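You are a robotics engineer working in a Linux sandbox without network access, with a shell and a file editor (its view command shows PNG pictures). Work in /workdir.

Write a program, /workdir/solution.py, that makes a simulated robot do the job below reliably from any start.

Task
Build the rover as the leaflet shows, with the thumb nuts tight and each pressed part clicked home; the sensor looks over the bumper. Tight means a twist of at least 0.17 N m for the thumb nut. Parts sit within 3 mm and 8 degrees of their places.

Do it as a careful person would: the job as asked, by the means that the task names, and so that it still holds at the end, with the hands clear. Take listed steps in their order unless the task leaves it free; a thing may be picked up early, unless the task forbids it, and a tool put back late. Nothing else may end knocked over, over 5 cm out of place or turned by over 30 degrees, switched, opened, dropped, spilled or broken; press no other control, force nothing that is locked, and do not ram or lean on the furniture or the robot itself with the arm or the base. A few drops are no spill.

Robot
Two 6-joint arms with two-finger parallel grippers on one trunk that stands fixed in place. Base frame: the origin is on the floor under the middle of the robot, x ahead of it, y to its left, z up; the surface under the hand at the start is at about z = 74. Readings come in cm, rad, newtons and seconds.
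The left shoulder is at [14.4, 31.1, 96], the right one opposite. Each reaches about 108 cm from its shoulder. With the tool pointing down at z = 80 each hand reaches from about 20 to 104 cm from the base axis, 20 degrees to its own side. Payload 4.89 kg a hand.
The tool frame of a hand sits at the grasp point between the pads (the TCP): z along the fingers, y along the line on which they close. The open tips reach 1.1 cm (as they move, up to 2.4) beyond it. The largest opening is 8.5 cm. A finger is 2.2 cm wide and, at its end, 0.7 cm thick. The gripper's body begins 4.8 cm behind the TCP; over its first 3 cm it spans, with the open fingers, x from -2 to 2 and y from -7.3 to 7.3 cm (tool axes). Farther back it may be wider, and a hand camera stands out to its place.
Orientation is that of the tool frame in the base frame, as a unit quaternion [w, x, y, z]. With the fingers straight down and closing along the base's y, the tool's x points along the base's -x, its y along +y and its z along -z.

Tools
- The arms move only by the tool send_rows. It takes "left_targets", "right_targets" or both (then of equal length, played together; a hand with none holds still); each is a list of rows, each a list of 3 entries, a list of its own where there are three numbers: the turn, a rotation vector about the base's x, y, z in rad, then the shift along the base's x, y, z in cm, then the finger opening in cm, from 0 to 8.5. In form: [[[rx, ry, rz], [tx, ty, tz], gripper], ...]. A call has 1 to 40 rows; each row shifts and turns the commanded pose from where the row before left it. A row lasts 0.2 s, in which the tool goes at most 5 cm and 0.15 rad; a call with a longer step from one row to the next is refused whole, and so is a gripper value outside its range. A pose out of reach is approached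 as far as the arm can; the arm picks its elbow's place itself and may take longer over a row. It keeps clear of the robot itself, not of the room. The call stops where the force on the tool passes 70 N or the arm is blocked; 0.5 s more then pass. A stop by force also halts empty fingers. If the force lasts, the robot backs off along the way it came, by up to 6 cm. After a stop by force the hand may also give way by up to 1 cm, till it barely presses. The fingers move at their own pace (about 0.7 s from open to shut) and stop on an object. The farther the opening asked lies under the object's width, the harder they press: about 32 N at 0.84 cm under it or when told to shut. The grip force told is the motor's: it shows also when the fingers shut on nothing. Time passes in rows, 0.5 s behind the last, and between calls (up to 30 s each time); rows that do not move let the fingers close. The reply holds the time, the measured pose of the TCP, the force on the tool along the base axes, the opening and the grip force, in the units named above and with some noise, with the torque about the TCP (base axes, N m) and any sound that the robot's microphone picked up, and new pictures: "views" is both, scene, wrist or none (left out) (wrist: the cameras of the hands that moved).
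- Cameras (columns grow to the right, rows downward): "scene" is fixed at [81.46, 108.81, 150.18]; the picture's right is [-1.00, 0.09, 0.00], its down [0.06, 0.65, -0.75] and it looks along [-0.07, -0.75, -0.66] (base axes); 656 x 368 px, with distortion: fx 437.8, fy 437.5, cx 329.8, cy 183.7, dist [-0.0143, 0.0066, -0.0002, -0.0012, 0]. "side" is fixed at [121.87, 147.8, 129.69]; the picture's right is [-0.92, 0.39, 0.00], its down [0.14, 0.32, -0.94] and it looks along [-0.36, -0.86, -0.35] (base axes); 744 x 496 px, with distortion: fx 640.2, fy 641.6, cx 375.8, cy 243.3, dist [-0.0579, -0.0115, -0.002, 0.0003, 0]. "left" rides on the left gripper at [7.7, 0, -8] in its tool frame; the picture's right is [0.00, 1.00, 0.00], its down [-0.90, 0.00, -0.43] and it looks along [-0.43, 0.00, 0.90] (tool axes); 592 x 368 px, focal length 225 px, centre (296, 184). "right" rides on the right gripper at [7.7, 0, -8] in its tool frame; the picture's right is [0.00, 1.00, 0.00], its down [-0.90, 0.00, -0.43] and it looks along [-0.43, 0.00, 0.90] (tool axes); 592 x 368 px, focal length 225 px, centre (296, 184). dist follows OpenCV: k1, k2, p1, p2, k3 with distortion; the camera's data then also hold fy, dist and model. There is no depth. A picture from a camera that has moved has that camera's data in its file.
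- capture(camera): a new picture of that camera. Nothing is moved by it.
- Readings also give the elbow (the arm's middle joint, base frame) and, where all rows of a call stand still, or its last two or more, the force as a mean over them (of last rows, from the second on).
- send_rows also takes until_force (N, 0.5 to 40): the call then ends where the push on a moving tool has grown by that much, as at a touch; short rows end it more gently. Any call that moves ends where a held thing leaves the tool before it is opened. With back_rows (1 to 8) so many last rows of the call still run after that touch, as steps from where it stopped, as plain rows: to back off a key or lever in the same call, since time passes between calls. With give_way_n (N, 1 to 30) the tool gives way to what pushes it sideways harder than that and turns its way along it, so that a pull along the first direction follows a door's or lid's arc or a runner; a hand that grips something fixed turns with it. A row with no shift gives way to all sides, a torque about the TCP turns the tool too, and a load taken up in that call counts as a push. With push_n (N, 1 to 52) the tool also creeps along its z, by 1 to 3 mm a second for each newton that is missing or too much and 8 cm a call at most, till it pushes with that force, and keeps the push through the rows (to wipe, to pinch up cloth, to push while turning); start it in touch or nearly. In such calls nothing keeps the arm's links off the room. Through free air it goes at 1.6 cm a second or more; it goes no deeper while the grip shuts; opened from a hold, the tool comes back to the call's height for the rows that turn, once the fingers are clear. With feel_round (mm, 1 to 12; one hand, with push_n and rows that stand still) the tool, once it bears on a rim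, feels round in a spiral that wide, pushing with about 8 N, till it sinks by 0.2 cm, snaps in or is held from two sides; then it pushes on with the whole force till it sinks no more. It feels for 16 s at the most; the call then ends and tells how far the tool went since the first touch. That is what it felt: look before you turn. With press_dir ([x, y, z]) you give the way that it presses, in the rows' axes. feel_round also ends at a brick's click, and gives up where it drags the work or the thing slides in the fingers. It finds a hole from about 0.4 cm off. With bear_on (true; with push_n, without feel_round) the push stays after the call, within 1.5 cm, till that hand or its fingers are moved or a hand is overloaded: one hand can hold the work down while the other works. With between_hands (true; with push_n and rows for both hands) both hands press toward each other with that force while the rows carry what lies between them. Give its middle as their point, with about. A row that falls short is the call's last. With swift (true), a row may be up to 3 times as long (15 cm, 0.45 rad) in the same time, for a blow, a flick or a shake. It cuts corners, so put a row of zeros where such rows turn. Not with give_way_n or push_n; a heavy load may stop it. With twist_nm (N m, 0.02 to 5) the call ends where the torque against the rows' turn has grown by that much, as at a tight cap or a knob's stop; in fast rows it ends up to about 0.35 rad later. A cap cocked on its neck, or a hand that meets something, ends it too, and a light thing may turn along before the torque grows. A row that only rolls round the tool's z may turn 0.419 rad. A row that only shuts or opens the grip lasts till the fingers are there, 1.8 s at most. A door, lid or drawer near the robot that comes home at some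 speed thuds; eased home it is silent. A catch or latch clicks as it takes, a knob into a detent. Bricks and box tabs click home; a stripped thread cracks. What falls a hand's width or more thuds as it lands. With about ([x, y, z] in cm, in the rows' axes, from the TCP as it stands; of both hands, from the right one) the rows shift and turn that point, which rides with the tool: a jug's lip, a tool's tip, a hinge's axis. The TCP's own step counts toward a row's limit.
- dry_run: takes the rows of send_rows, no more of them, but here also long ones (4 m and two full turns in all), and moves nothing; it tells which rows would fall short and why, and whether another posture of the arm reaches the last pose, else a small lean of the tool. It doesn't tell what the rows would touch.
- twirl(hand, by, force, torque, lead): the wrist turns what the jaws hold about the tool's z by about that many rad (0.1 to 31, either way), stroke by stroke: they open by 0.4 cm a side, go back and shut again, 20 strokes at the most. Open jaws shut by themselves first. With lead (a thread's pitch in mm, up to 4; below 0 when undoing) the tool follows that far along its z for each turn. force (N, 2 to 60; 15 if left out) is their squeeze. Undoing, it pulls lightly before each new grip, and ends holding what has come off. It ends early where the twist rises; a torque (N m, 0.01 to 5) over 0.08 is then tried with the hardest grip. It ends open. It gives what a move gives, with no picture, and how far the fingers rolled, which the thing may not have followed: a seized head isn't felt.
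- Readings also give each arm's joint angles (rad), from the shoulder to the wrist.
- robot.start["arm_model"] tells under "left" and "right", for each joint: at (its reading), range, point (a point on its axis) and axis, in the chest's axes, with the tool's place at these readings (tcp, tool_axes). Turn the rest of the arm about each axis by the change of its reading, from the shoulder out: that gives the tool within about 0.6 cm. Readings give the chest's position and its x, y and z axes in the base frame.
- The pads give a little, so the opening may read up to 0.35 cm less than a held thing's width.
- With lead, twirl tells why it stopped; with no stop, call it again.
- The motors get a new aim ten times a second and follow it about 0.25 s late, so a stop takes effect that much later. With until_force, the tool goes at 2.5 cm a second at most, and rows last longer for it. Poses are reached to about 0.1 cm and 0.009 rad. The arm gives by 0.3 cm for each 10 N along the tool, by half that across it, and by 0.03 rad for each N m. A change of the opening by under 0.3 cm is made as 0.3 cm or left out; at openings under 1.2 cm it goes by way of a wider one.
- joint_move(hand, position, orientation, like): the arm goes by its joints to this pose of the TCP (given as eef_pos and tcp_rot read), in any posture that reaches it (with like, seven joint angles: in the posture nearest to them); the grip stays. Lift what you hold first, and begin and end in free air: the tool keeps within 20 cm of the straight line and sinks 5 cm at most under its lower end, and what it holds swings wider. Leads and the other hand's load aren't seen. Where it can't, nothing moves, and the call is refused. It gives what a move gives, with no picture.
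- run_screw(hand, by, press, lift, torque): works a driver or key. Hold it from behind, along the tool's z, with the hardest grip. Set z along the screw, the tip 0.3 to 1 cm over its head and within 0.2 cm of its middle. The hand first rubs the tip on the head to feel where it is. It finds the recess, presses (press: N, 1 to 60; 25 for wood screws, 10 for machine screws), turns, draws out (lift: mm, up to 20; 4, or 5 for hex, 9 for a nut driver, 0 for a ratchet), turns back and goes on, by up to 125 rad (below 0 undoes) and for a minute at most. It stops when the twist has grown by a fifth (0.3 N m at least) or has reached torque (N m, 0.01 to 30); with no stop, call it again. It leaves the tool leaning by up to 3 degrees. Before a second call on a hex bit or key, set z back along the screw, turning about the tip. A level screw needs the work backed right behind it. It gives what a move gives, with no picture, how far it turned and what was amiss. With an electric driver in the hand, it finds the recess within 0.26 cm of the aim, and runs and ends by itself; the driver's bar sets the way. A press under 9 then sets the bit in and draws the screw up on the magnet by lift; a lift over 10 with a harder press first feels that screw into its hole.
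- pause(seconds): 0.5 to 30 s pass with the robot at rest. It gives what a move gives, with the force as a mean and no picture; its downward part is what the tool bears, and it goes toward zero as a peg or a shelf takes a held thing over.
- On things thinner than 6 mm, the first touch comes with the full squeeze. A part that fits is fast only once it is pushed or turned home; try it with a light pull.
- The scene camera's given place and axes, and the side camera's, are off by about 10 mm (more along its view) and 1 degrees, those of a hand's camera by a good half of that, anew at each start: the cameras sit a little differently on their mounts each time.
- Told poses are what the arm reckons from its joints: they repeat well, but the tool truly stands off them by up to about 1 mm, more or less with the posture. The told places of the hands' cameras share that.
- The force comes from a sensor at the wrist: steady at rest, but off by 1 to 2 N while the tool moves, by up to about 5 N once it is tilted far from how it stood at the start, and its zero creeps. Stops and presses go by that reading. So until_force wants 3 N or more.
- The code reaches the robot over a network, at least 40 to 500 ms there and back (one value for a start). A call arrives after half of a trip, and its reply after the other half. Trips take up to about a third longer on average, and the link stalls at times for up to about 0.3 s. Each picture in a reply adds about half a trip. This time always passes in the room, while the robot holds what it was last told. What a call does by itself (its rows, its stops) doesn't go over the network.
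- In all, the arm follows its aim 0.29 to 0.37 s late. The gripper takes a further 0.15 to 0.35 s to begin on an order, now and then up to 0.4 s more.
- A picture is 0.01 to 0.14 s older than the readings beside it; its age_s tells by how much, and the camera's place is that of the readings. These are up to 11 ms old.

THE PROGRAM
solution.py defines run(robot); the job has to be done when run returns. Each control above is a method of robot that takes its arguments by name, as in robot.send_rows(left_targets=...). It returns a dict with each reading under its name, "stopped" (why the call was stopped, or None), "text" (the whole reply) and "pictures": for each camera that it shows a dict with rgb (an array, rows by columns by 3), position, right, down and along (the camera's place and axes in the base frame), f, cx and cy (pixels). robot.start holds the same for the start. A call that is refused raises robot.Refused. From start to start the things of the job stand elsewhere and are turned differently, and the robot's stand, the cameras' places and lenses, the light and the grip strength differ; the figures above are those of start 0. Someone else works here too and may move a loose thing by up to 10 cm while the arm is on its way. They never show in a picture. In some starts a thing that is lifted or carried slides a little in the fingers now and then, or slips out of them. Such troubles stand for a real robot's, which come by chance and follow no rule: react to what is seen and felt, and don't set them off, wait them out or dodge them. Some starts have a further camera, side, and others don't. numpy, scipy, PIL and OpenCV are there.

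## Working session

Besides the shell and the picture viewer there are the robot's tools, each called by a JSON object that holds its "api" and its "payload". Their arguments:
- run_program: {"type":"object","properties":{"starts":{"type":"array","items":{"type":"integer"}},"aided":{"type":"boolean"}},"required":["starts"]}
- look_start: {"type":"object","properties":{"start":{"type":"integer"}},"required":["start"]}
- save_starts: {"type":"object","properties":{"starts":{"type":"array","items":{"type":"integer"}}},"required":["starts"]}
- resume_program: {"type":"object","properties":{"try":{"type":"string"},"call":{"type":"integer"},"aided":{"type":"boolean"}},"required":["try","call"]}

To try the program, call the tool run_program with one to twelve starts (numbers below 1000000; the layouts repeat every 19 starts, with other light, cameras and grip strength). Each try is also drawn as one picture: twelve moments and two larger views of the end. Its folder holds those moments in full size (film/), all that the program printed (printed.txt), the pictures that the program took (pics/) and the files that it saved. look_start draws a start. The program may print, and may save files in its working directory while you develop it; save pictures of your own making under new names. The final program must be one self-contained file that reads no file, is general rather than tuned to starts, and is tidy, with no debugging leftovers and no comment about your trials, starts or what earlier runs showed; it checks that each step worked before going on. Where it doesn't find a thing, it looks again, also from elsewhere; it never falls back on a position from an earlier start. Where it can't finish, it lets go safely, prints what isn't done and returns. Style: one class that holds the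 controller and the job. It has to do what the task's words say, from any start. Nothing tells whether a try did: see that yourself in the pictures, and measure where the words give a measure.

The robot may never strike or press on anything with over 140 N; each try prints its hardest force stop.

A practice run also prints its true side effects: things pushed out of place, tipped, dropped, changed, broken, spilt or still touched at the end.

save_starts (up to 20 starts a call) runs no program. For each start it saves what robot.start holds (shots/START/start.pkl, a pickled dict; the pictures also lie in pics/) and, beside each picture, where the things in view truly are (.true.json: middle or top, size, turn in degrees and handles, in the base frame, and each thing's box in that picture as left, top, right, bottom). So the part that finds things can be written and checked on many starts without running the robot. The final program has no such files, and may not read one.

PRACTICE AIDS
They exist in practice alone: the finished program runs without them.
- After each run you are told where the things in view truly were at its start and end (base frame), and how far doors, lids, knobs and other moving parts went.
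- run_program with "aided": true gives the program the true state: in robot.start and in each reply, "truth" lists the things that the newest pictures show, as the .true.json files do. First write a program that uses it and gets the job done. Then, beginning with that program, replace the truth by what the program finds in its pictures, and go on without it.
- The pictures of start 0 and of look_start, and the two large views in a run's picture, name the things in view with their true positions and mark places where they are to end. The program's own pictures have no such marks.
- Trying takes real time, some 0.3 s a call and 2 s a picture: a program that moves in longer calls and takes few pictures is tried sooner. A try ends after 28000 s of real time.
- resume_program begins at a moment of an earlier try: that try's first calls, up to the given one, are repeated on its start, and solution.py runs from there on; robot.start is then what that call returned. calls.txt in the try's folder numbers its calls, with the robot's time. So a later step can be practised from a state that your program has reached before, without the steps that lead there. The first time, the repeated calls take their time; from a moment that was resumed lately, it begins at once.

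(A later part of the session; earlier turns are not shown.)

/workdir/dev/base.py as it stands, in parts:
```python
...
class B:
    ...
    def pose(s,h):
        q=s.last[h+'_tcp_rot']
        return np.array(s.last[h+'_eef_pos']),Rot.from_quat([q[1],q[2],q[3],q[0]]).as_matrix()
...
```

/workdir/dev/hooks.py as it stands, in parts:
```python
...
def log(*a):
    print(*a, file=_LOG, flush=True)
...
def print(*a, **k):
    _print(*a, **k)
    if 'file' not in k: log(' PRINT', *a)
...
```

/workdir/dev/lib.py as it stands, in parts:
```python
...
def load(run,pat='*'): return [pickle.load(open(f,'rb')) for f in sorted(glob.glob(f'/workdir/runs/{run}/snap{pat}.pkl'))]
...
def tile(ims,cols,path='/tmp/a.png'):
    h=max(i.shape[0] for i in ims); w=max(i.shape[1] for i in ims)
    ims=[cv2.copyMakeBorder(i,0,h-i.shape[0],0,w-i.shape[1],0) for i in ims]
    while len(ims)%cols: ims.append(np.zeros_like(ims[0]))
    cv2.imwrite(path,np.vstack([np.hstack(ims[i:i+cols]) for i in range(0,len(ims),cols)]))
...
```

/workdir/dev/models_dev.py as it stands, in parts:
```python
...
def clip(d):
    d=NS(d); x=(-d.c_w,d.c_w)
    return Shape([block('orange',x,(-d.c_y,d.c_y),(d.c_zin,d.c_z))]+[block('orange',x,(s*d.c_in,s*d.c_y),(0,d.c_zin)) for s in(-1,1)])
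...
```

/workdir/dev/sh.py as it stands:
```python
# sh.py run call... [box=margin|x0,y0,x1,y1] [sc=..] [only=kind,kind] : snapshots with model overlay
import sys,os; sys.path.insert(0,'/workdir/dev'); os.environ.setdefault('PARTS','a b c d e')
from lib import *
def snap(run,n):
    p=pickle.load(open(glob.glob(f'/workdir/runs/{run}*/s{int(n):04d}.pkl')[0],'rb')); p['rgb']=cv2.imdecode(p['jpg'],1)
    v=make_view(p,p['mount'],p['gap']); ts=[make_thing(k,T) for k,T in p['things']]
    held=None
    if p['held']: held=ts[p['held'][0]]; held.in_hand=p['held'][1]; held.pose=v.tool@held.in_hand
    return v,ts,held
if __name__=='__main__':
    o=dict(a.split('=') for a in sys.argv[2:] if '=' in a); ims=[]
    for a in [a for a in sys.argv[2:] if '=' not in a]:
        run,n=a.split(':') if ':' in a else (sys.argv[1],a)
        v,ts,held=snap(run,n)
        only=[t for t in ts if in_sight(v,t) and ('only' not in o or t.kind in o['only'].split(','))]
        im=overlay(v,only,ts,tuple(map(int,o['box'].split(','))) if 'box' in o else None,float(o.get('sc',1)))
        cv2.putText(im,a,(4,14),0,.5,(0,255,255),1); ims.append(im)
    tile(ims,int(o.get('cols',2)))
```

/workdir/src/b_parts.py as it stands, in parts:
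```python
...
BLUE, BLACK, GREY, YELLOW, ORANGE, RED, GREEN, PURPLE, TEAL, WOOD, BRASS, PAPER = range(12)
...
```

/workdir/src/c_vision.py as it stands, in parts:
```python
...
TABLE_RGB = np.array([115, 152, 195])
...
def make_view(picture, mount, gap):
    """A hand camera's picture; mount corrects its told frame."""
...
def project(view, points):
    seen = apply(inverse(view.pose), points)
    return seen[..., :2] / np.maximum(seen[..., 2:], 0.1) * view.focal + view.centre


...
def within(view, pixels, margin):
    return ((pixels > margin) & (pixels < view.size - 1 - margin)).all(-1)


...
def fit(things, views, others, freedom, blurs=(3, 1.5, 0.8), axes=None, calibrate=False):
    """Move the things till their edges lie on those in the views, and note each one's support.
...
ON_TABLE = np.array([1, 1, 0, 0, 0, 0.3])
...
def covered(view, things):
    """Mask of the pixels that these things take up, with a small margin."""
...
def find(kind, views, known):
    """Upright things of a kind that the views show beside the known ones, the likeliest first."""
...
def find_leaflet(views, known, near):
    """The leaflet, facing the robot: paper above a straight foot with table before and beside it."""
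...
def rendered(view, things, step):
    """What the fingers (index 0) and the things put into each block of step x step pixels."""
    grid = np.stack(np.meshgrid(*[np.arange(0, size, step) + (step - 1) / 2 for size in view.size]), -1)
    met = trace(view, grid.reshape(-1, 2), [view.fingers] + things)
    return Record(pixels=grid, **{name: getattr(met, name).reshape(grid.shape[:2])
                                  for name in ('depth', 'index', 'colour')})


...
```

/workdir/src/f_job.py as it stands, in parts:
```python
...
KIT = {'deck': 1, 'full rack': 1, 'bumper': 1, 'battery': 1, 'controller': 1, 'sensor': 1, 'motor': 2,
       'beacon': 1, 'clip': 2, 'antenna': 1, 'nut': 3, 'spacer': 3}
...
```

```bash
cd /workdir; g() { awk "/== $2/,0" runs/021_start$1/log.txt | grep -E "look|^ [a-zA-Z]" | sed 's/  */ /g' | cut -c1-110 | awk '{printf "%s%s", $0, (/look/ ? " |" : "\n")}' | head -$3; }; g 49 07_battery 22 | tail -12; echo; g 51 07_battery 20 | tail -10; echo; g 52 11_deck 14
```

```text
 track False sup0.28 d [-0. 0.01 -0. ] r[ 0. -0. 0.1] 
 #231 look | track True sup0.40 d [ 0.01 0.02 -0. ] r[0. 0. 0.] 
 #234 look | load battery d [ 0.01 -0. -0.01] r[ 0. -0. -0.] true[ 0.03 -0.02 0.09] 
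 track False sup0.26 d [-0.01 -0.02 0. ] r[0. 0. 0.1] 
 #236 look | track True sup0.41 d [-0.02 -0. -0. ] r[ 0. 0. -0.] 
 #239 look | load battery d [ 0. -0. -0.01] r[-0. -0. 0.] true[ 0.01 -0.04 -0. ] 
 track False sup0.27 d [ 0.01 0.01 -0. ] r[ 0. -0. 0.1] 
 #241 look | track True sup0.40 d [0.01 0. 0. ] r[0. 0. 0.] 
 PRINT Setback: the battery could not be lined up.
 #243 look | load battery d [0.01 0. 0. ] r[-0. 0.1 0.1] true[ 0.05 -0.03 0.09] 
 #246 look | load battery d [-0.01 -0. -0.01] r[-0. -0.1 -0.1] true[ 0.05 -0.06 0.06] 
 #253 look | track True sup0.43 d [ 0.01 -0.02 0. ] r[ 0. 0. -0.] 

 #271 look | track True sup0.46 d [-0.06 -0. 0. ] r[ 0. -0. -0.1] 
 #274 look | load battery d [ 0.01 -0. -0.01] r[ 0. -0. -0.1] true[-0.02 -0.05 0. ] 
 track False sup0.27 d [ 0.01 -0.01 -0. ] r[ 0. -0. 0.1] 
 #276 look | track True sup0.46 d [ 0.03 -0.01 -0. ] r[ 0. -0. 0.] 
 #279 look | load battery d [ 0.01 -0. -0.01] r[ 0. -0. -0.] true[ 0.05 -0. 0.02] 
 track False sup0.26 d [-0.02 0.01 -0. ] r[ 0. -0. 0.1] 
 #281 look | track True sup0.47 d [-0.01 0.01 0. ] r[ 0. -0. 0.] 
 #284 look | load battery d [ 0. 0. -0.01] r[ 0. -0. -0.] true[ 0.02 -0.02 0.03] 
 track False sup0.26 d [-0.02 0.01 0. ] r[ 0. -0. 0.1] 
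 #286 look | track True sup0.46 d [-0.02 0.01 0. ] r[ 0. -0. -0.] 

 pick deck at [67.57 17.25 75.6 ] up1.00 w1.2 lean0 spare26.0 roll-1.5
 #328 look | shows deck True sup0.64 d [-0.05 0.01 0. ] r[-0. -0. -0.1]
 #336 look | load deck d [-0.03 0.02 -0.03] r[ 0. -0. 0.1] true[-0.03 -0.05 0.05] 
 track False sup0.26 d [ 0.02 -0. -0. ] r[0. 0. 0.] 
 #338 look | track True sup0.60 d [ 0.04 0.03 -0. ] r[0. 0. 0.] 
 #341 look | load deck d [-0. 0. -0.] r[ 0. -0. 0.] true[-0.04 -0.04 0.03] 
 track False sup0.29 d [-0.01 -0.02 0. ] r[-0. -0. -0.] 
 #343 look | track True sup0.59 d [ 0. -0.01 -0. ] r[ 0. 0. -0.] 
 #346 look | load deck d [-0. 0. 0.] r[ 0. -0. 0.] true[0.02 0.08 0.01] 
 track False sup0.29 d [-0.02 0.02 0. ] r[0. 0. 0.] 
 #348 look | track True sup0.58 d [-0.01 -0. 0. ] r[ 0. 0. -0.] 
 #351 look | load deck d [-0. 0. -0.] r[ 0. -0. 0.] true[-0.02 -0.03 -0.03] 
 track False sup0.29 d [-0. 0.01 0. ] r[0. 0. 0.] 
 #353 look | track True sup0.57 d [ 0.01 -0.01 -0. ] r[0. 0. 0.] 
```

```bash
cd /workdir && PARTS='a b c' python3 dev/sh.py x 021_start49:234 021_start52:341 021_start48:5 021_start48:7 sc=1.3 cols=2; grep -E "look|PRINT" runs/021_start48/log.txt | tr -d '\n' | sed 's/  */ /g' | cut -c1-300
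```

```text
 #4 look #6 look #8 look #10 look #12 look #14 look #16 look #18 look #20 look #22 look PRINT Stopped, as no full rack was found. Not done: motor, motor, clip, clip, wheel, wheel, bumper, battery, spacer, spacer, spacer, deck, nut, nut, nut, sensor, controller, beacon, antenna.Traceback (most recent call last):
  File "/workdir/dev/sh.py", line 14, in <module>
    v,ts,held=snap(run,n)
              ~~~~^^^^^^^
  File "/workdir/dev/sh.py", line 5, in snap
    p=pickle.load(open(glob.glob(f'/workdir/runs/{run}*/s{int(n):04d}.pkl')[0],'rb')); p['rgb']=cv2.imdecode(p['jpg'],1)
                       ~~~~~~~~~~~~~~~~~~~~~~~~~~~~~~~~~~~~~~~~~~~~~~~~~~~~^^^
IndexError: list index out of range
```

```bash
cd /workdir && PARTS='a b c' python3 dev/sh.py x 021_start49:234 021_start52:341 021_start48:4 021_start48:20 sc=1.3 cols=2; grep -E "look" runs/021_start48/log.txt | wc -l
```

```text
10
```

View /tmp/a.png

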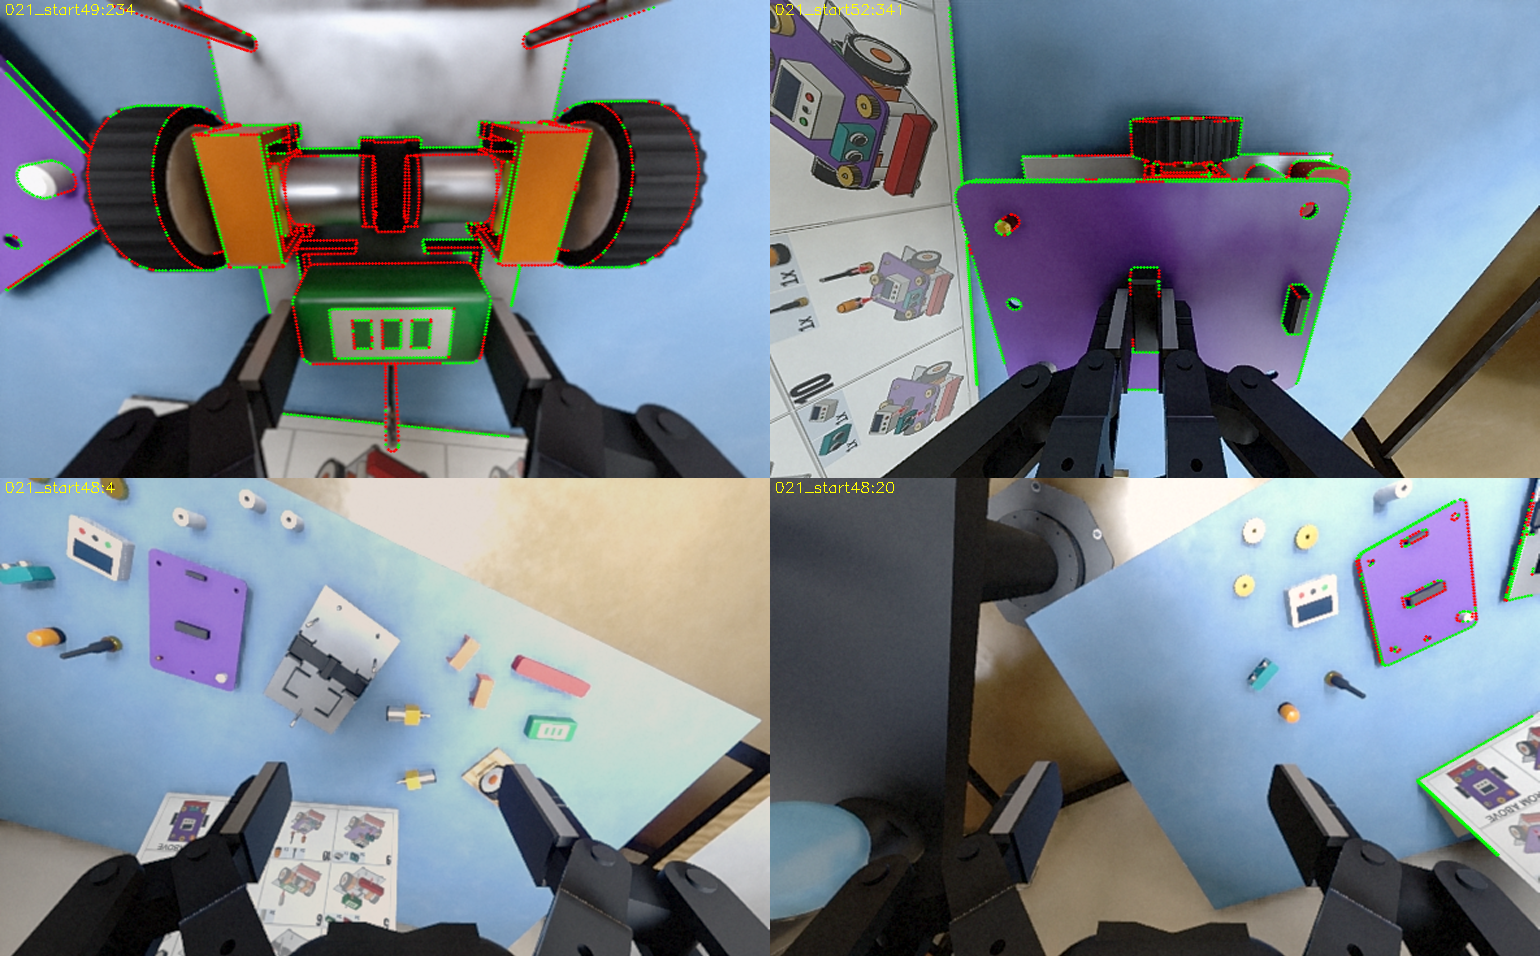

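```bash
cd /workdir && cat > /tmp/v.py <<'E'
import sys,os; os.environ['PARTS']='a b c'; sys.path.insert(0,'/workdir/dev')
from sh import *
ims=[]
for n in (4,8,10,12,14,16,18,22):
    p=pickle.load(open(f'/workdir/runs/021_start48/s{n:04d}.pkl','rb')); im=cv2.imdecode(p['jpg'],1)[...,::-1].copy()
    v,_,_=snap('021_start48',n)
    im=cv2.resize(im,None,fx=.66,fy=.66,interpolation=cv2.INTER_AREA); cv2.putText(im,str(n),(4,14),0,.5,(0,0,255),1)
    ims+=[im,cv2.resize(cv2.cvtColor(v.tints[BLUE],cv2.COLOR_GRAY2BGR),im.shape[1::-1])]
tile(ims,4)
E
python3 /tmp/v.py
```

```text
(no output)
```

View /tmp/a.png

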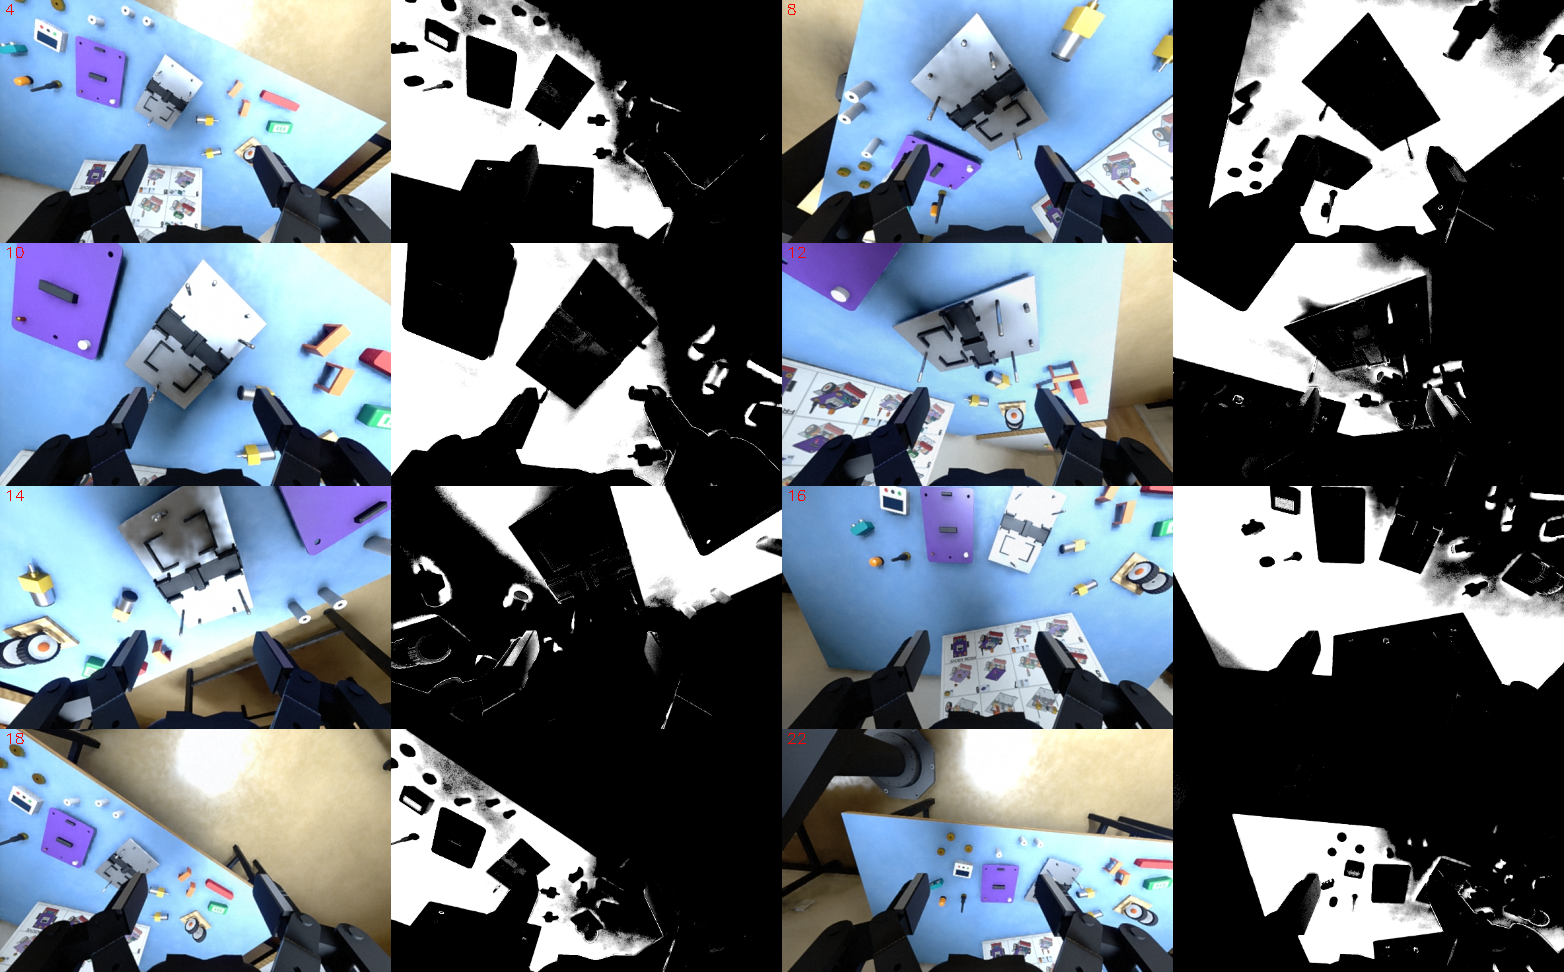

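```bash
cd /workdir && cat > /tmp/v.py <<'E'
import sys,os; os.environ['PARTS']='a b c'; sys.path.insert(0,'/workdir/dev')
from sh import *
p=pickle.load(open(f'/workdir/runs/021_start48/s0004.pkl','rb')); im=cv2.imdecode(p['jpg'],1)
im=cv2.blur(im,(3,3))
print([tuple(map(int,im[y,x])) for x,y in ((60,200),(150,190),(210,100),(250,215),(290,210),(340,205),(370,185),(400,170),(460,200),(470,150),(520,180))])
for n,(x,y) in dict(wood=(366,228),bumper=(425,153),clip=(357,135),batt=(410,185),motor=(318,183),floor=(400,40),floor2=(500,100),spacer=(224,32),ctrl=(60,40)).items(): print(n,im[y,x],end=' ')
print(np.median(im[::4,::4][(lambda h:(h[...,0]>95)&(h[...,0]<118)&(h[...,1]>50)&(h[...,2]>70))(cv2.cvtColor(im[::4,::4],cv2.COLOR_RGB2HSV))],axis=0))
# how often is the table clipped in other starts
for f in sorted(glob.glob('/workdir/runs/02[01]*/s0004.pkl')):
    im=cv2.imdecode(pickle.load(open(f,'rb'))['jpg'],1).astype(int); t=(im[...,2]>im[...,0]+15)&(im[...,1]>im[...,0]+10)&(im[...,2]>90)
    print(f[14:25],np.percentile(im[t][:,2],[5,50,95]).astype(int),np.percentile(im[t][:,1],[95,99]).astype(int),end='; ')
E
python3 /tmp/v.py
```

```text
[(108, 157, 212), (142, 200, 254), (148, 200, 255), (111, 160, 221), (109, 157, 216), (162, 222, 254), (199, 254, 254), (214, 254, 255), (217, 254, 254), (233, 254, 255), (223, 254, 254)]
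wood [223 205 165] bumper [253 152 160] clip [255 226 177] batt [ 68 165 147] motor [255 229  79] floor [251 239 204] floor2 [230 213 171] spacer [217 218 220] ctrl [244 206 209] [132. 186. 252.]
020_start19 [184 250 255] [222 239]; 020_start24 [143 189 222] [174 197]; 020_start26 [144 184 218] [180 185]; 020_start28 [146 192 224] [178 212]; 020_start35 [162 217 254] [201 208]; 020_start37 [145 195 224] [168 173]; 021_start39 [122 153 178] [143 147]; 021_start40 [116 142 175] [140 143]; 021_start41 [152 216 255] [200 204]; 021_start42 [153 197 225] [172 177]; 021_start44 [133 191 240] [184 195]; 021_start46 [135 178 203] [161 172]; 021_start48 [164 253 255] [255 255]; 021_start49 [121 172 243] [190 195]; 021_start50 [127 162 181] [144 147]; 021_start51 [122 207 253] [191 243]; 021_start52 [159 228 255] [220 233]; 021_start53 [166 227 255] [199 207]; 
```

```bash
cd /workdir && cat > dev/sv.py <<'E'
# offline replay of the survey on stored pictures; prints the weakest accepted / strongest rejected likeness
import sys,os; os.environ['PARTS']='a b c d f'; sys.path.insert(0,'/workdir/dev')
from lib import *
from multiprocessing import Pool
if os.environ.get('PATCH'): exec(open(os.environ['PATCH']).read())
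cv2.setNumThreads(1)
def one(d):
    n0=[int(l.split()[4]) for l in open(d+'/log.txt') if l.startswith('==')][0]
    ps=[]
    for f in sorted(glob.glob(d+'/s0*.pkl')):
        if int(f[-8:-4])<=n0:
            p=pickle.load(open(f,'rb')); p['rgb']=cv2.imdecode(p['jpg'],1); ps.append(p)
    views=[make_view(p,np.eye(4),p['gap']) for p in ps]; things=[]; out=[]
    def stock(kind,count,vs):
        f=find(kind,vs,things); l=[t.likeness for t in f]+[0]*4
        things.extend(f[:count]); out.append((kind,l[count-1],l[count]))
    stock('chassis',1,views[:2]); things.append(find_leaflet(views[:2],things,things[0].pose[:3,3]))
    vs=views[:6]; fit(things,vs,things,ON_TABLE,(10,6,3,2),calibrate=True)
    for k,c in KIT.items():
        stock(k,c,vs)
        if k=='bumper': fit(things,vs,things,ON_TABLE,(4,2,1),calibrate=True)
    fit(things,vs,things,ON_TABLE,(3,2,1,.8),calibrate=True)
    return d[14:],out,np.mean([t.support for t in things])
if __name__=='__main__':
    ds=sorted(d for a in sys.argv[1:] for d in glob.glob(f'/workdir/runs/{a}*'))
    with Pool(2) as P: R=P.map(one,ds,1)
    for k,(kind,_,_) in enumerate(R[0][1]):
        a=np.array([r[1][k][1:] for r in R]); o=a[:,0].argsort()[:3]
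        print(f'{kind:11s} mean {a[:,0].mean():.2f} worst',' '.join(f'{a[i,0]:.2f}({R[i][0][-2:]})' for i in o),f' rival {a[:,1].max():.2f}({R[a[:,1].argmax()][0][-2:]}) margin {(a[:,0]-a[:,1]).min():.2f}')
    print('support %.3f'%np.mean([r[2] for r in R]))
E
export OMP_NUM_THREADS=1 OPENBLAS_NUM_THREADS=1; time timeout 570 python3 dev/sv.py 020 021
```

```text
chassis     mean 0.81 worst 0.56(48) 0.71(28) 0.71(41)  rival 0.33(46) margin 0.35
deck        mean 0.78 worst 0.72(49) 0.73(48) 0.75(19)  rival 0.00(19) margin 0.72
full rack   mean 0.59 worst 0.10(48) 0.43(51) 0.51(28)  rival 0.48(50) margin 0.08
bumper      mean 0.83 worst 0.00(48) 0.71(49) 0.78(51)  rival 0.20(39) margin 0.00
battery     mean 0.64 worst 0.00(48) 0.56(49) 0.59(26)  rival 0.00(19) margin 0.00
controller  mean 0.81 worst 0.70(51) 0.70(48) 0.72(49)  rival 0.44(19) margin 0.28
sensor      mean 0.66 worst 0.48(51) 0.50(49) 0.58(53)  rival 0.00(19) margin 0.48
motor       mean 0.62 worst 0.36(48) 0.52(51) 0.59(37)  rival 0.47(26) margin 0.16
beacon      mean 0.78 worst 0.68(19) 0.69(49) 0.71(53)  rival 0.50(46) margin 0.30
clip        mean 0.63 worst 0.00(48) 0.52(49) 0.56(26)  rival 0.22(51) margin 0.00
antenna     mean 0.72 worst 0.52(49) 0.60(51) 0.65(28)  rival 0.49(37) margin 0.25
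nut         mean 0.71 worst 0.52(49) 0.62(51) 0.65(26)  rival 0.39(46) margin 0.30
spacer      mean 0.71 worst 0.45(51) 0.46(48) 0.53(53)  rival 0.41(42) margin 0.35
support 0.597
real	2m26.468s
user	4m34.275s
sys	0m1.509s
```

```bash
cd /workdir && cat > /tmp/p1.py <<'E'
def balanced(rgb):
    rgb = np.float32(rgb)
    hue, saturation, value = cv2.split(cv2.cvtColor(rgb, cv2.COLOR_RGB2HSV))
    table = (hue > 190) & (hue < 236) & (saturation > 0.2) & (value > 70) & (value < 250)
    usual = np.median(rgb[table], axis=0) if table.sum() > 2000 else TABLE_RGB
    pale = (value >= 250) & (rgb[..., 1:].min(2) > 1.1 * rgb[..., 0])
    exposure = (rgb / usual).max(2)
    rgb = np.where(pale[..., None] & (rgb >= 250), exposure[..., None] * usual, rgb)
    weight = np.float32(table | pale) + 0.02
    level = np.where(table | pale, exposure, 1)
    small = [cv2.GaussianBlur(cv2.resize(np.float32(a), None, fx=1/8, fy=1/8, interpolation=cv2.INTER_AREA), (0, 0), SIG) for a in (weight * level, weight)]
    local = cv2.resize(small[0] / small[1], rgb.shape[1::-1])
    return np.float32(rgb * TABLE_RGB / usual / np.clip(local, LOW, 3)[..., None])
SIG=5; LOW=float(os.environ.get('LOW',0.7))
_mv=make_view
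def make_view(p,m,g):
    v=_mv(p,m,g); v.tints[BRASS]=np.maximum(v.tints[BRASS],255*(p['rgb'][...,:2].min(2)>245)); return v
COLOUR_RANGES=COLOUR_RANGES[:-1]
E
export OMP_NUM_THREADS=1 OPENBLAS_NUM_THREADS=1; PATCH=/tmp/p1.py timeout 570 python3 dev/sv.py 020 021
```

```text
chassis     mean 0.81 worst 0.56(48) 0.71(28) 0.71(41)  rival 0.33(46) margin 0.35
deck        mean 0.78 worst 0.72(49) 0.73(48) 0.75(19)  rival 0.00(19) margin 0.72
full rack   mean 0.59 worst 0.10(48) 0.43(51) 0.51(28)  rival 0.48(50) margin 0.08
bumper      mean 0.83 worst 0.00(48) 0.71(49) 0.78(51)  rival 0.20(39) margin 0.00
battery     mean 0.64 worst 0.00(48) 0.56(49) 0.59(26)  rival 0.00(19) margin 0.00
controller  mean 0.81 worst 0.70(51) 0.70(48) 0.72(49)  rival 0.44(19) margin 0.28
sensor      mean 0.66 worst 0.48(51) 0.50(49) 0.59(53)  rival 0.00(19) margin 0.48
motor       mean 0.62 worst 0.36(48) 0.52(51) 0.59(37)  rival 0.47(26) margin 0.16
beacon      mean 0.78 worst 0.68(19) 0.68(53) 0.69(49)  rival 0.50(46) margin 0.28
clip        mean 0.63 worst 0.00(48) 0.52(49) 0.56(26)  rival 0.22(51) margin 0.00
antenna     mean 0.72 worst 0.52(49) 0.60(51) 0.65(28)  rival 0.49(37) margin 0.25
nut         mean 0.71 worst 0.52(49) 0.62(51) 0.65(26)  rival 0.39(46) margin 0.30
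spacer      mean 0.71 worst 0.45(51) 0.46(48) 0.53(53)  rival 0.41(42) margin 0.35
support 0.597
```

```bash
cd /workdir && sed -i "s/exec(open(os.environ\['PATCH'\]).read())/import lib; vars(lib)['os']=os; exec(open(os.environ['PATCH']).read(),vars(lib)); make_view=lib.make_view; find=lib.find; fit=lib.fit/" dev/sv.py; export OMP_NUM_THREADS=1 OPENBLAS_NUM_THREADS=1; PATCH=/tmp/p1.py timeout 570 python3 dev/sv.py 020 021;  LOW=1 PATCH=/tmp/p1.py timeout 570 python3 dev/sv.py 020 021
```

```text
chassis     mean 0.81 worst 0.69(48) 0.70(19) 0.70(28)  rival 0.33(46) margin 0.45
deck        mean 0.78 worst 0.72(49) 0.74(19) 0.75(51)  rival 0.00(19) margin 0.72
full rack   mean 0.61 worst 0.41(48) 0.43(51) 0.50(28)  rival 0.48(50) margin 0.14
bumper      mean 0.84 worst 0.41(48) 0.70(49) 0.75(51)  rival 0.10(44) margin 0.41
battery     mean 0.65 worst 0.49(51) 0.51(48) 0.55(49)  rival 0.00(19) margin 0.49
controller  mean 0.81 worst 0.67(51) 0.70(48) 0.71(49)  rival 0.50(19) margin 0.22
sensor      mean 0.66 worst 0.46(51) 0.53(49) 0.56(19)  rival 0.00(19) margin 0.46
motor       mean 0.63 worst 0.47(48) 0.50(51) 0.58(37)  rival 0.50(42) margin 0.18
beacon      mean 0.78 worst 0.66(49) 0.68(19) 0.70(35)  rival 0.55(53) margin 0.16
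clip        mean 0.63 worst 0.00(48) 0.50(49) 0.55(51)  rival 0.21(51) margin 0.00
antenna     mean 0.72 worst 0.54(49) 0.65(28) 0.66(53)  rival 0.47(37) margin 0.28
nut         mean 0.70 worst 0.49(49) 0.62(51) 0.63(26)  rival 0.40(46) margin 0.31
spacer      mean 0.71 worst 0.38(51) 0.50(48) 0.54(49)  rival 0.41(42) margin 0.23
support 0.596
chassis     mean 0.82 worst 0.69(48) 0.71(28) 0.71(41)  rival 0.33(46) margin 0.45
deck        mean 0.78 worst 0.72(49) 0.74(19) 0.76(51)  rival 0.00(19) margin 0.72
full rack   mean 0.60 worst 0.41(48) 0.42(51) 0.50(28)  rival 0.48(50) margin 0.14
bumper      mean 0.84 worst 0.41(48) 0.70(49) 0.75(51)  rival 0.11(44) margin 0.41
battery     mean 0.65 worst 0.49(51) 0.51(48) 0.55(49)  rival 0.00(19) margin 0.49
controller  mean 0.82 worst 0.67(51) 0.70(48) 0.71(49)  rival 0.50(19) margin 0.21
sensor      mean 0.66 worst 0.47(51) 0.54(49) 0.58(53)  rival 0.00(19) margin 0.47
motor       mean 0.63 worst 0.47(48) 0.50(51) 0.59(37)  rival 0.51(42) margin 0.15
beacon      mean 0.78 worst 0.67(49) 0.68(19) 0.71(53)  rival 0.55(53) margin 0.16
clip        mean 0.63 worst 0.00(48) 0.50(49) 0.55(51)  rival 0.21(51) margin 0.00
antenna     mean 0.72 worst 0.52(49) 0.65(28) 0.67(53)  rival 0.49(37) margin 0.28
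nut         mean 0.70 worst 0.49(49) 0.63(51) 0.65(26)  rival 0.40(46) margin 0.31
spacer      mean 0.71 worst 0.37(51) 0.50(48) 0.54(49)  rival 0.41(42) margin 0.23
support 0.593
```

```bash
cd /workdir && cat > /tmp/v.py <<'E'
import sys,os; os.environ['PARTS']='a b c'; sys.path.insert(0,'/workdir/dev')
import lib; vars(lib)['os']=os
if os.environ.get('PATCH'): exec(open(os.environ['PATCH']).read(),vars(lib))
from lib import *
PAL=np.array([(200,150,110),(20,20,20),(200,200,200),(0,255,255),(0,140,255),(0,0,230),(0,170,0),(200,0,130),(170,170,0),(120,180,220),(0,150,150),(200,200,200)],np.uint8)
ims=[]
for a in sys.argv[1:]:
    run,n=a.split(':')
    p=pickle.load(open(glob.glob(f'/workdir/runs/{run}*/s{int(n):04d}.pkl')[0],'rb')); p['rgb']=cv2.imdecode(p['jpg'],1)
    v=make_view(p,p['mount'],p['gap'])
    cl=PAL[v.tints.argmax(0)]; cl[v.tints.max(0)<128]=(255,0,255)
    im=np.uint8(np.clip(v.rgb[...,::-1],0,255)); cv2.putText(im,a,(4,14),0,.5,(0,0,255),1)
    ims+=[im[:300],cl[:300]]
tile(ims,2)
E
PATCH=/tmp/p1.py python3 /tmp/v.py 021_start48:4 021_start48:10 021_start51:4 021_start49:4
```

```text
(no output)
```

View /tmp/a.png

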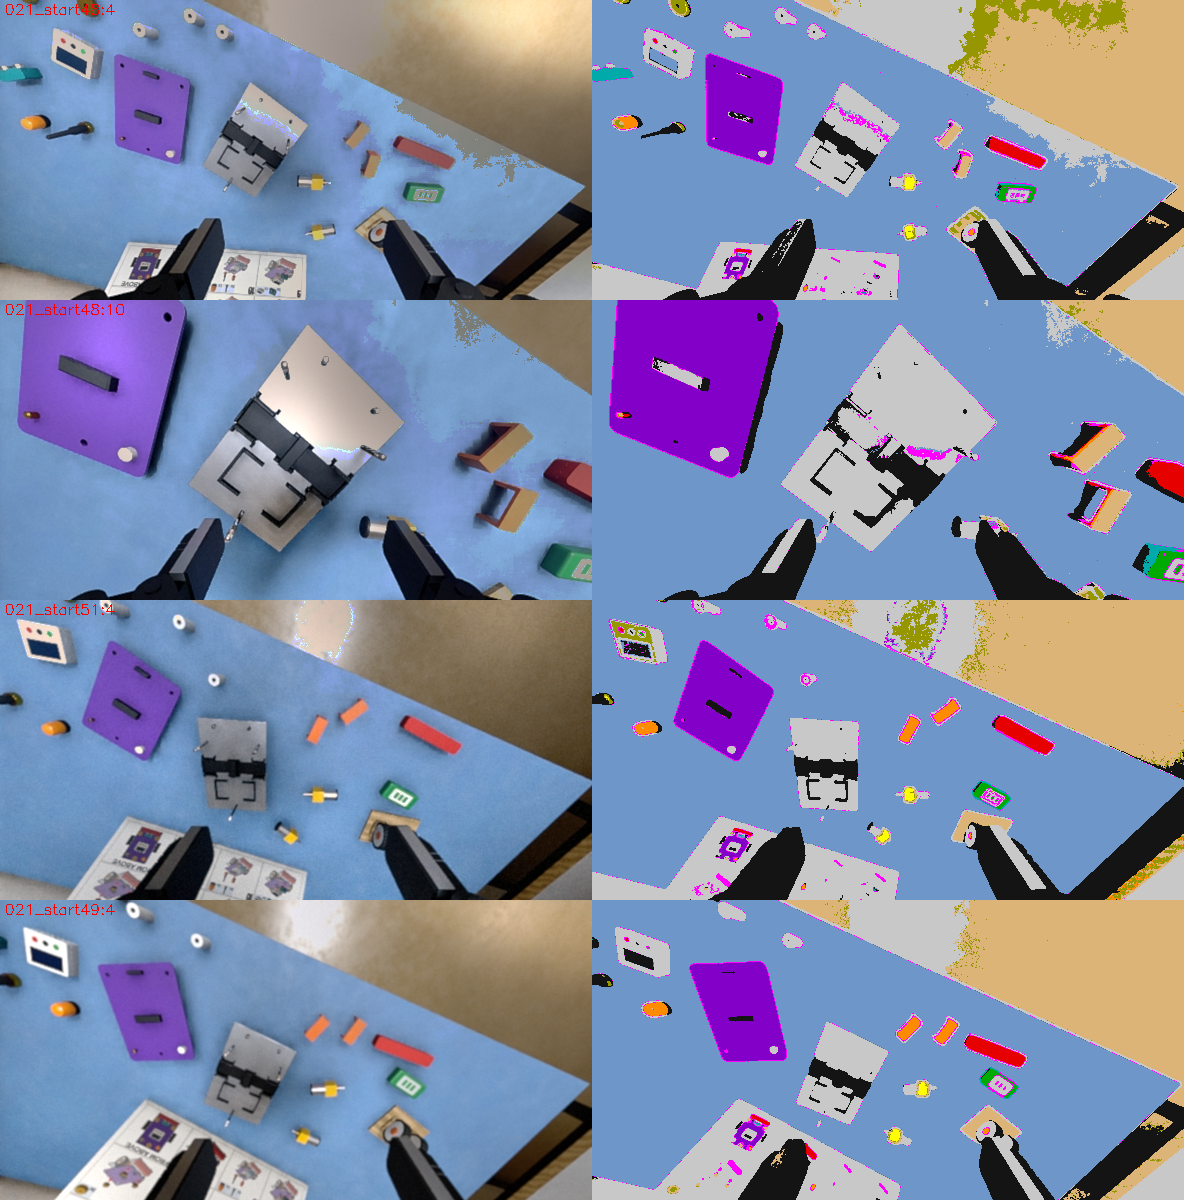

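```bash
cd /workdir && cat > /tmp/w.py <<'E'
import sys,os; os.environ['PARTS']='a b c'; sys.path.insert(0,'/workdir/dev')
from sh import *
for d in sorted(glob.glob('/workdir/runs/02[01]*')):
    W=[];T=[]
    for f in sorted(glob.glob(d+'/s00[0-2]*.pkl')):
        p=pickle.load(open(f,'rb')); im=cv2.imdecode(p['jpg'],1)
        if len(p['things'])<2: continue
        v,ts,_=snap(d[14:],f[-8:-4]); m=rendered(v,ts,4); px=im[2::4,2::4][:m.index.shape[0],:m.index.shape[1]].astype(float)
        w=px[(m.colour==PAPER)]; w=w[w.max(1)<250]
        if len(w)>200: W.append(np.median(w[w.sum(1)>np.median(w.sum(1))],0))
        h=cv2.cvtColor(np.float32(px),cv2.COLOR_RGB2HSV); t=px[(h[...,0]>190)&(h[...,0]<236)&(h[...,1]>.2)&(h[...,2]>70)&(h[...,2]<250)]; T.append(np.median(t,0))
    W=np.median(W,0); T=np.median(T,0); c=W/T*TABLE_RGB
    print(d[-2:],'table',T.astype(int),(T/T[1]).round(2)[::2],'white',(W/W[1]).round(2)[::2],'corrected',(c/c[1]).round(2)[::2])
E
python3 /tmp/w.py
```

```text
19 table [119 162 207] [0.74 1.28] white [0.95 1.01] corrected [0.97 1.02]
24 table [110 150 193] [0.73 1.29] white [0.97 1.  ] corrected [1.   0.99]
26 table [129 165 202] [0.78 1.22] white [1.05 0.91] corrected [1.01 0.95]
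28 table [103 145 184] [0.71 1.27] white [0.94 1.  ] corrected [1.   1.02]
35 table [125 159 205] [0.79 1.29] white [1.04 1.  ] corrected [1.   0.99]
37 table [ 99 136 181] [0.73 1.33] white [0.97 1.03] corrected [1.   0.99]
39 table [ 97 129 159] [0.76 1.24] white [1.02 0.96] corrected [1.02 0.99]
40 table [ 93 124 155] [0.75 1.25] white [1.01 0.97] corrected [1.02 0.99]
41 table [121 159 205] [0.76 1.29] white [1.02 0.98] corrected [1.02 0.98]
42 table [110 145 187] [0.76 1.29] white [0.99 1.01] corrected [0.98 1.  ]
44 table [103 136 177] [0.76 1.3 ] white [1.03 0.98] corrected [1.03 0.97]
46 table [109 150 189] [0.73 1.26] white [0.97 0.99] corrected [1.01 1.  ]
48 table [107 151 204] [0.71 1.35] white [0.94 1.05] corrected [1.01 1.  ]
49 table [106 140 177] [0.76 1.26] white [1.01 0.97] corrected [1.01 0.99]
50 table [ 99 125 156] [0.79 1.25] white [1.05 0.97] corrected [1. 1.]
51 table [ 97 145 203] [0.67 1.4 ] white [0.88 1.09] corrected [0.99 0.99]
52 table [113 151 184] [0.75 1.22] white [0.98 0.94] corrected [0.99 0.99]
53 table [119 161 213] [0.74 1.32] white [0.98 1.02] corrected [1.01 0.99]
```

```bash
cd /workdir && cat > /tmp/p1.py <<'E'
def balanced(rgb):
    hue, saturation, value = cv2.split(cv2.cvtColor(rgb[::4, ::4], cv2.COLOR_RGB2HSV))
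    table = (hue > 95) & (hue < 118) & (saturation > 50) & (value > 70) & (value < 250)
    scaled = np.float32(rgb * (TABLE_RGB / np.median(rgb[::4, ::4][table], axis=0) if table.sum() > 200 else 1))
    low, high = scaled.min(2, keepdims=True), scaled.max(2, keepdims=True)
    out= np.float32(np.where(rgb < 250, scaled, np.maximum(high, (low < 0.92 * high) * low * [1.8, 1.32, 1.7])))
    return out
_mv=make_view
def make_view(p,m,g):
    v=_mv(p,m,g); v.tints[BRASS]=np.maximum(v.tints[BRASS],255*(p['rgb'][...,:2].min(2)>235)); return v
COLOUR_RANGES=COLOUR_RANGES[:-1]
_t0=tints_of
def tints_of(rgb): return _t0(rgb/np.maximum(rgb.max(2,keepdims=True)/330,1))
E
export OMP_NUM_THREADS=1 OPENBLAS_NUM_THREADS=1; PATCH=/tmp/p1.py timeout 570 python3 dev/sv.py 020 021; PATCH=/tmp/p1.py python3 /tmp/v.py 021_start48:4 021_start48:10 021_start51:4 021_start51:12
```

```text
chassis     mean 0.81 worst 0.58(48) 0.69(19) 0.71(28)  rival 0.33(46) margin 0.32
deck        mean 0.78 worst 0.72(49) 0.72(48) 0.73(51)  rival 0.18(51) margin 0.55
full rack   mean 0.60 worst 0.28(48) 0.43(51) 0.50(35)  rival 0.48(50) margin 0.08
bumper      mean 0.85 worst 0.42(48) 0.73(49) 0.77(51)  rival 0.20(39) margin 0.42
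battery     mean 0.65 worst 0.50(48) 0.52(51) 0.54(49)  rival 0.00(19) margin 0.50
controller  mean 0.80 worst 0.52(48) 0.66(51) 0.70(19)  rival 0.34(19) margin 0.35
sensor      mean 0.66 worst 0.47(51) 0.53(49) 0.57(53)  rival 0.00(19) margin 0.47
motor       mean 0.63 worst 0.47(48) 0.54(51) 0.59(37)  rival 0.47(26) margin 0.16
beacon      mean 0.78 worst 0.67(49) 0.67(53) 0.68(19)  rival 0.58(53) margin 0.09
clip        mean 0.65 worst 0.19(48) 0.52(49) 0.57(51)  rival 0.22(51) margin 0.19
antenna     mean 0.72 worst 0.52(49) 0.61(51) 0.65(28)  rival 0.47(37) margin 0.31
nut         mean 0.70 worst 0.49(49) 0.62(51) 0.65(19)  rival 0.58(35) margin 0.11
spacer      mean 0.69 worst 0.27(51) 0.34(48) 0.53(49)  rival 0.40(42) margin 0.01
support 0.591
```

View /tmp/a.png

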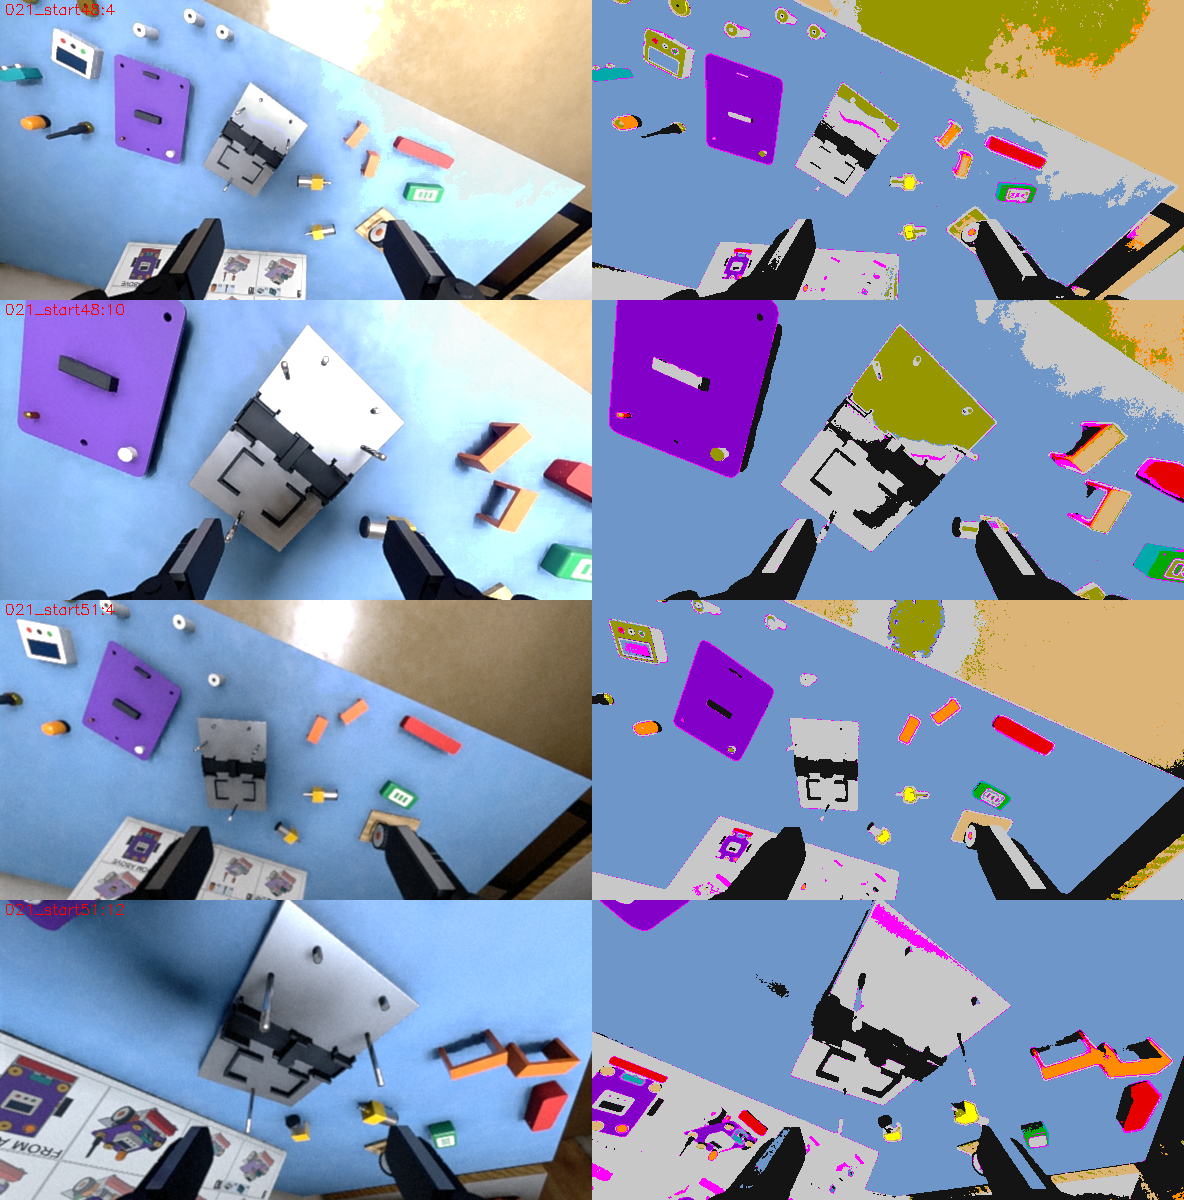

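```bash
cd /workdir && cat > /tmp/w.py <<'E'
import sys,os; os.environ['PARTS']='a b c'; sys.path.insert(0,'/workdir/dev')
from sh import *
for run,pts,ns in (('021_start48',[(80,15,74),(97,45,74),(97,55,74),(70,35,74)],(4,6,8,10,12,14,16,18,20,22)),('021_start51',[(80,12,74),(88,40,74),(72,38,74)],(4,6,8,10,12,14,16,18,20,22,24))):
  for n in ns:
    p=pickle.load(open(f'/workdir/runs/{run}/s{n:04d}.pkl','rb')); im=cv2.blur(cv2.imdecode(p['jpg'],1),(5,5)); v,_,_=snap(run,n)
    px=project(v,pts); ok=within(v,px,3)&~covered(v,[v.fingers])[np.clip(px[:,1],0,367).astype(int),np.clip(px[:,0],0,591).astype(int)]
    print(n,[int(im[int(y),int(x),0]) if o else '-' for (x,y),o in zip(px,ok)],'mean %.0f median %.0f'%(im.mean(),np.median(im)))
E
python3 /tmp/w.py
```

```text
4 [156, 163, 212, 148] mean 169 median 187
6 [161, 200, '-', 215] mean 138 median 141
8 [151, '-', '-', 137] mean 149 median 157
10 [149, 12, 196, 139] mean 161 median 176
12 [142, 181, '-', 173] mean 151 median 164
14 ['-', 207, '-', 163] mean 144 median 145
16 [95, 179, 204, '-'] mean 141 median 145
18 [149, 161, 192, 152] mean 154 median 165
20 [152, '-', '-', '-'] mean 101 median 83
22 [153, 187, 210, 194] mean 133 median 136
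4 [103, 95, 99] mean 124 median 121
6 [105, 113, 124] mean 111 median 111
8 [105, '-', 107] mean 126 median 129
10 [90, 108, '-'] mean 118 median 113
12 [86, 116, 131] mean 120 median 119
14 ['-', 130, 145] mean 109 median 100
16 [85, 131, '-'] mean 135 median 139
18 [118, 111, 100] mean 115 median 115
20 ['-', '-', '-'] mean 111 median 108
22 ['-', '-', '-'] mean 100 median 91
24 ['-', 62, '-'] mean 101 median 98
```

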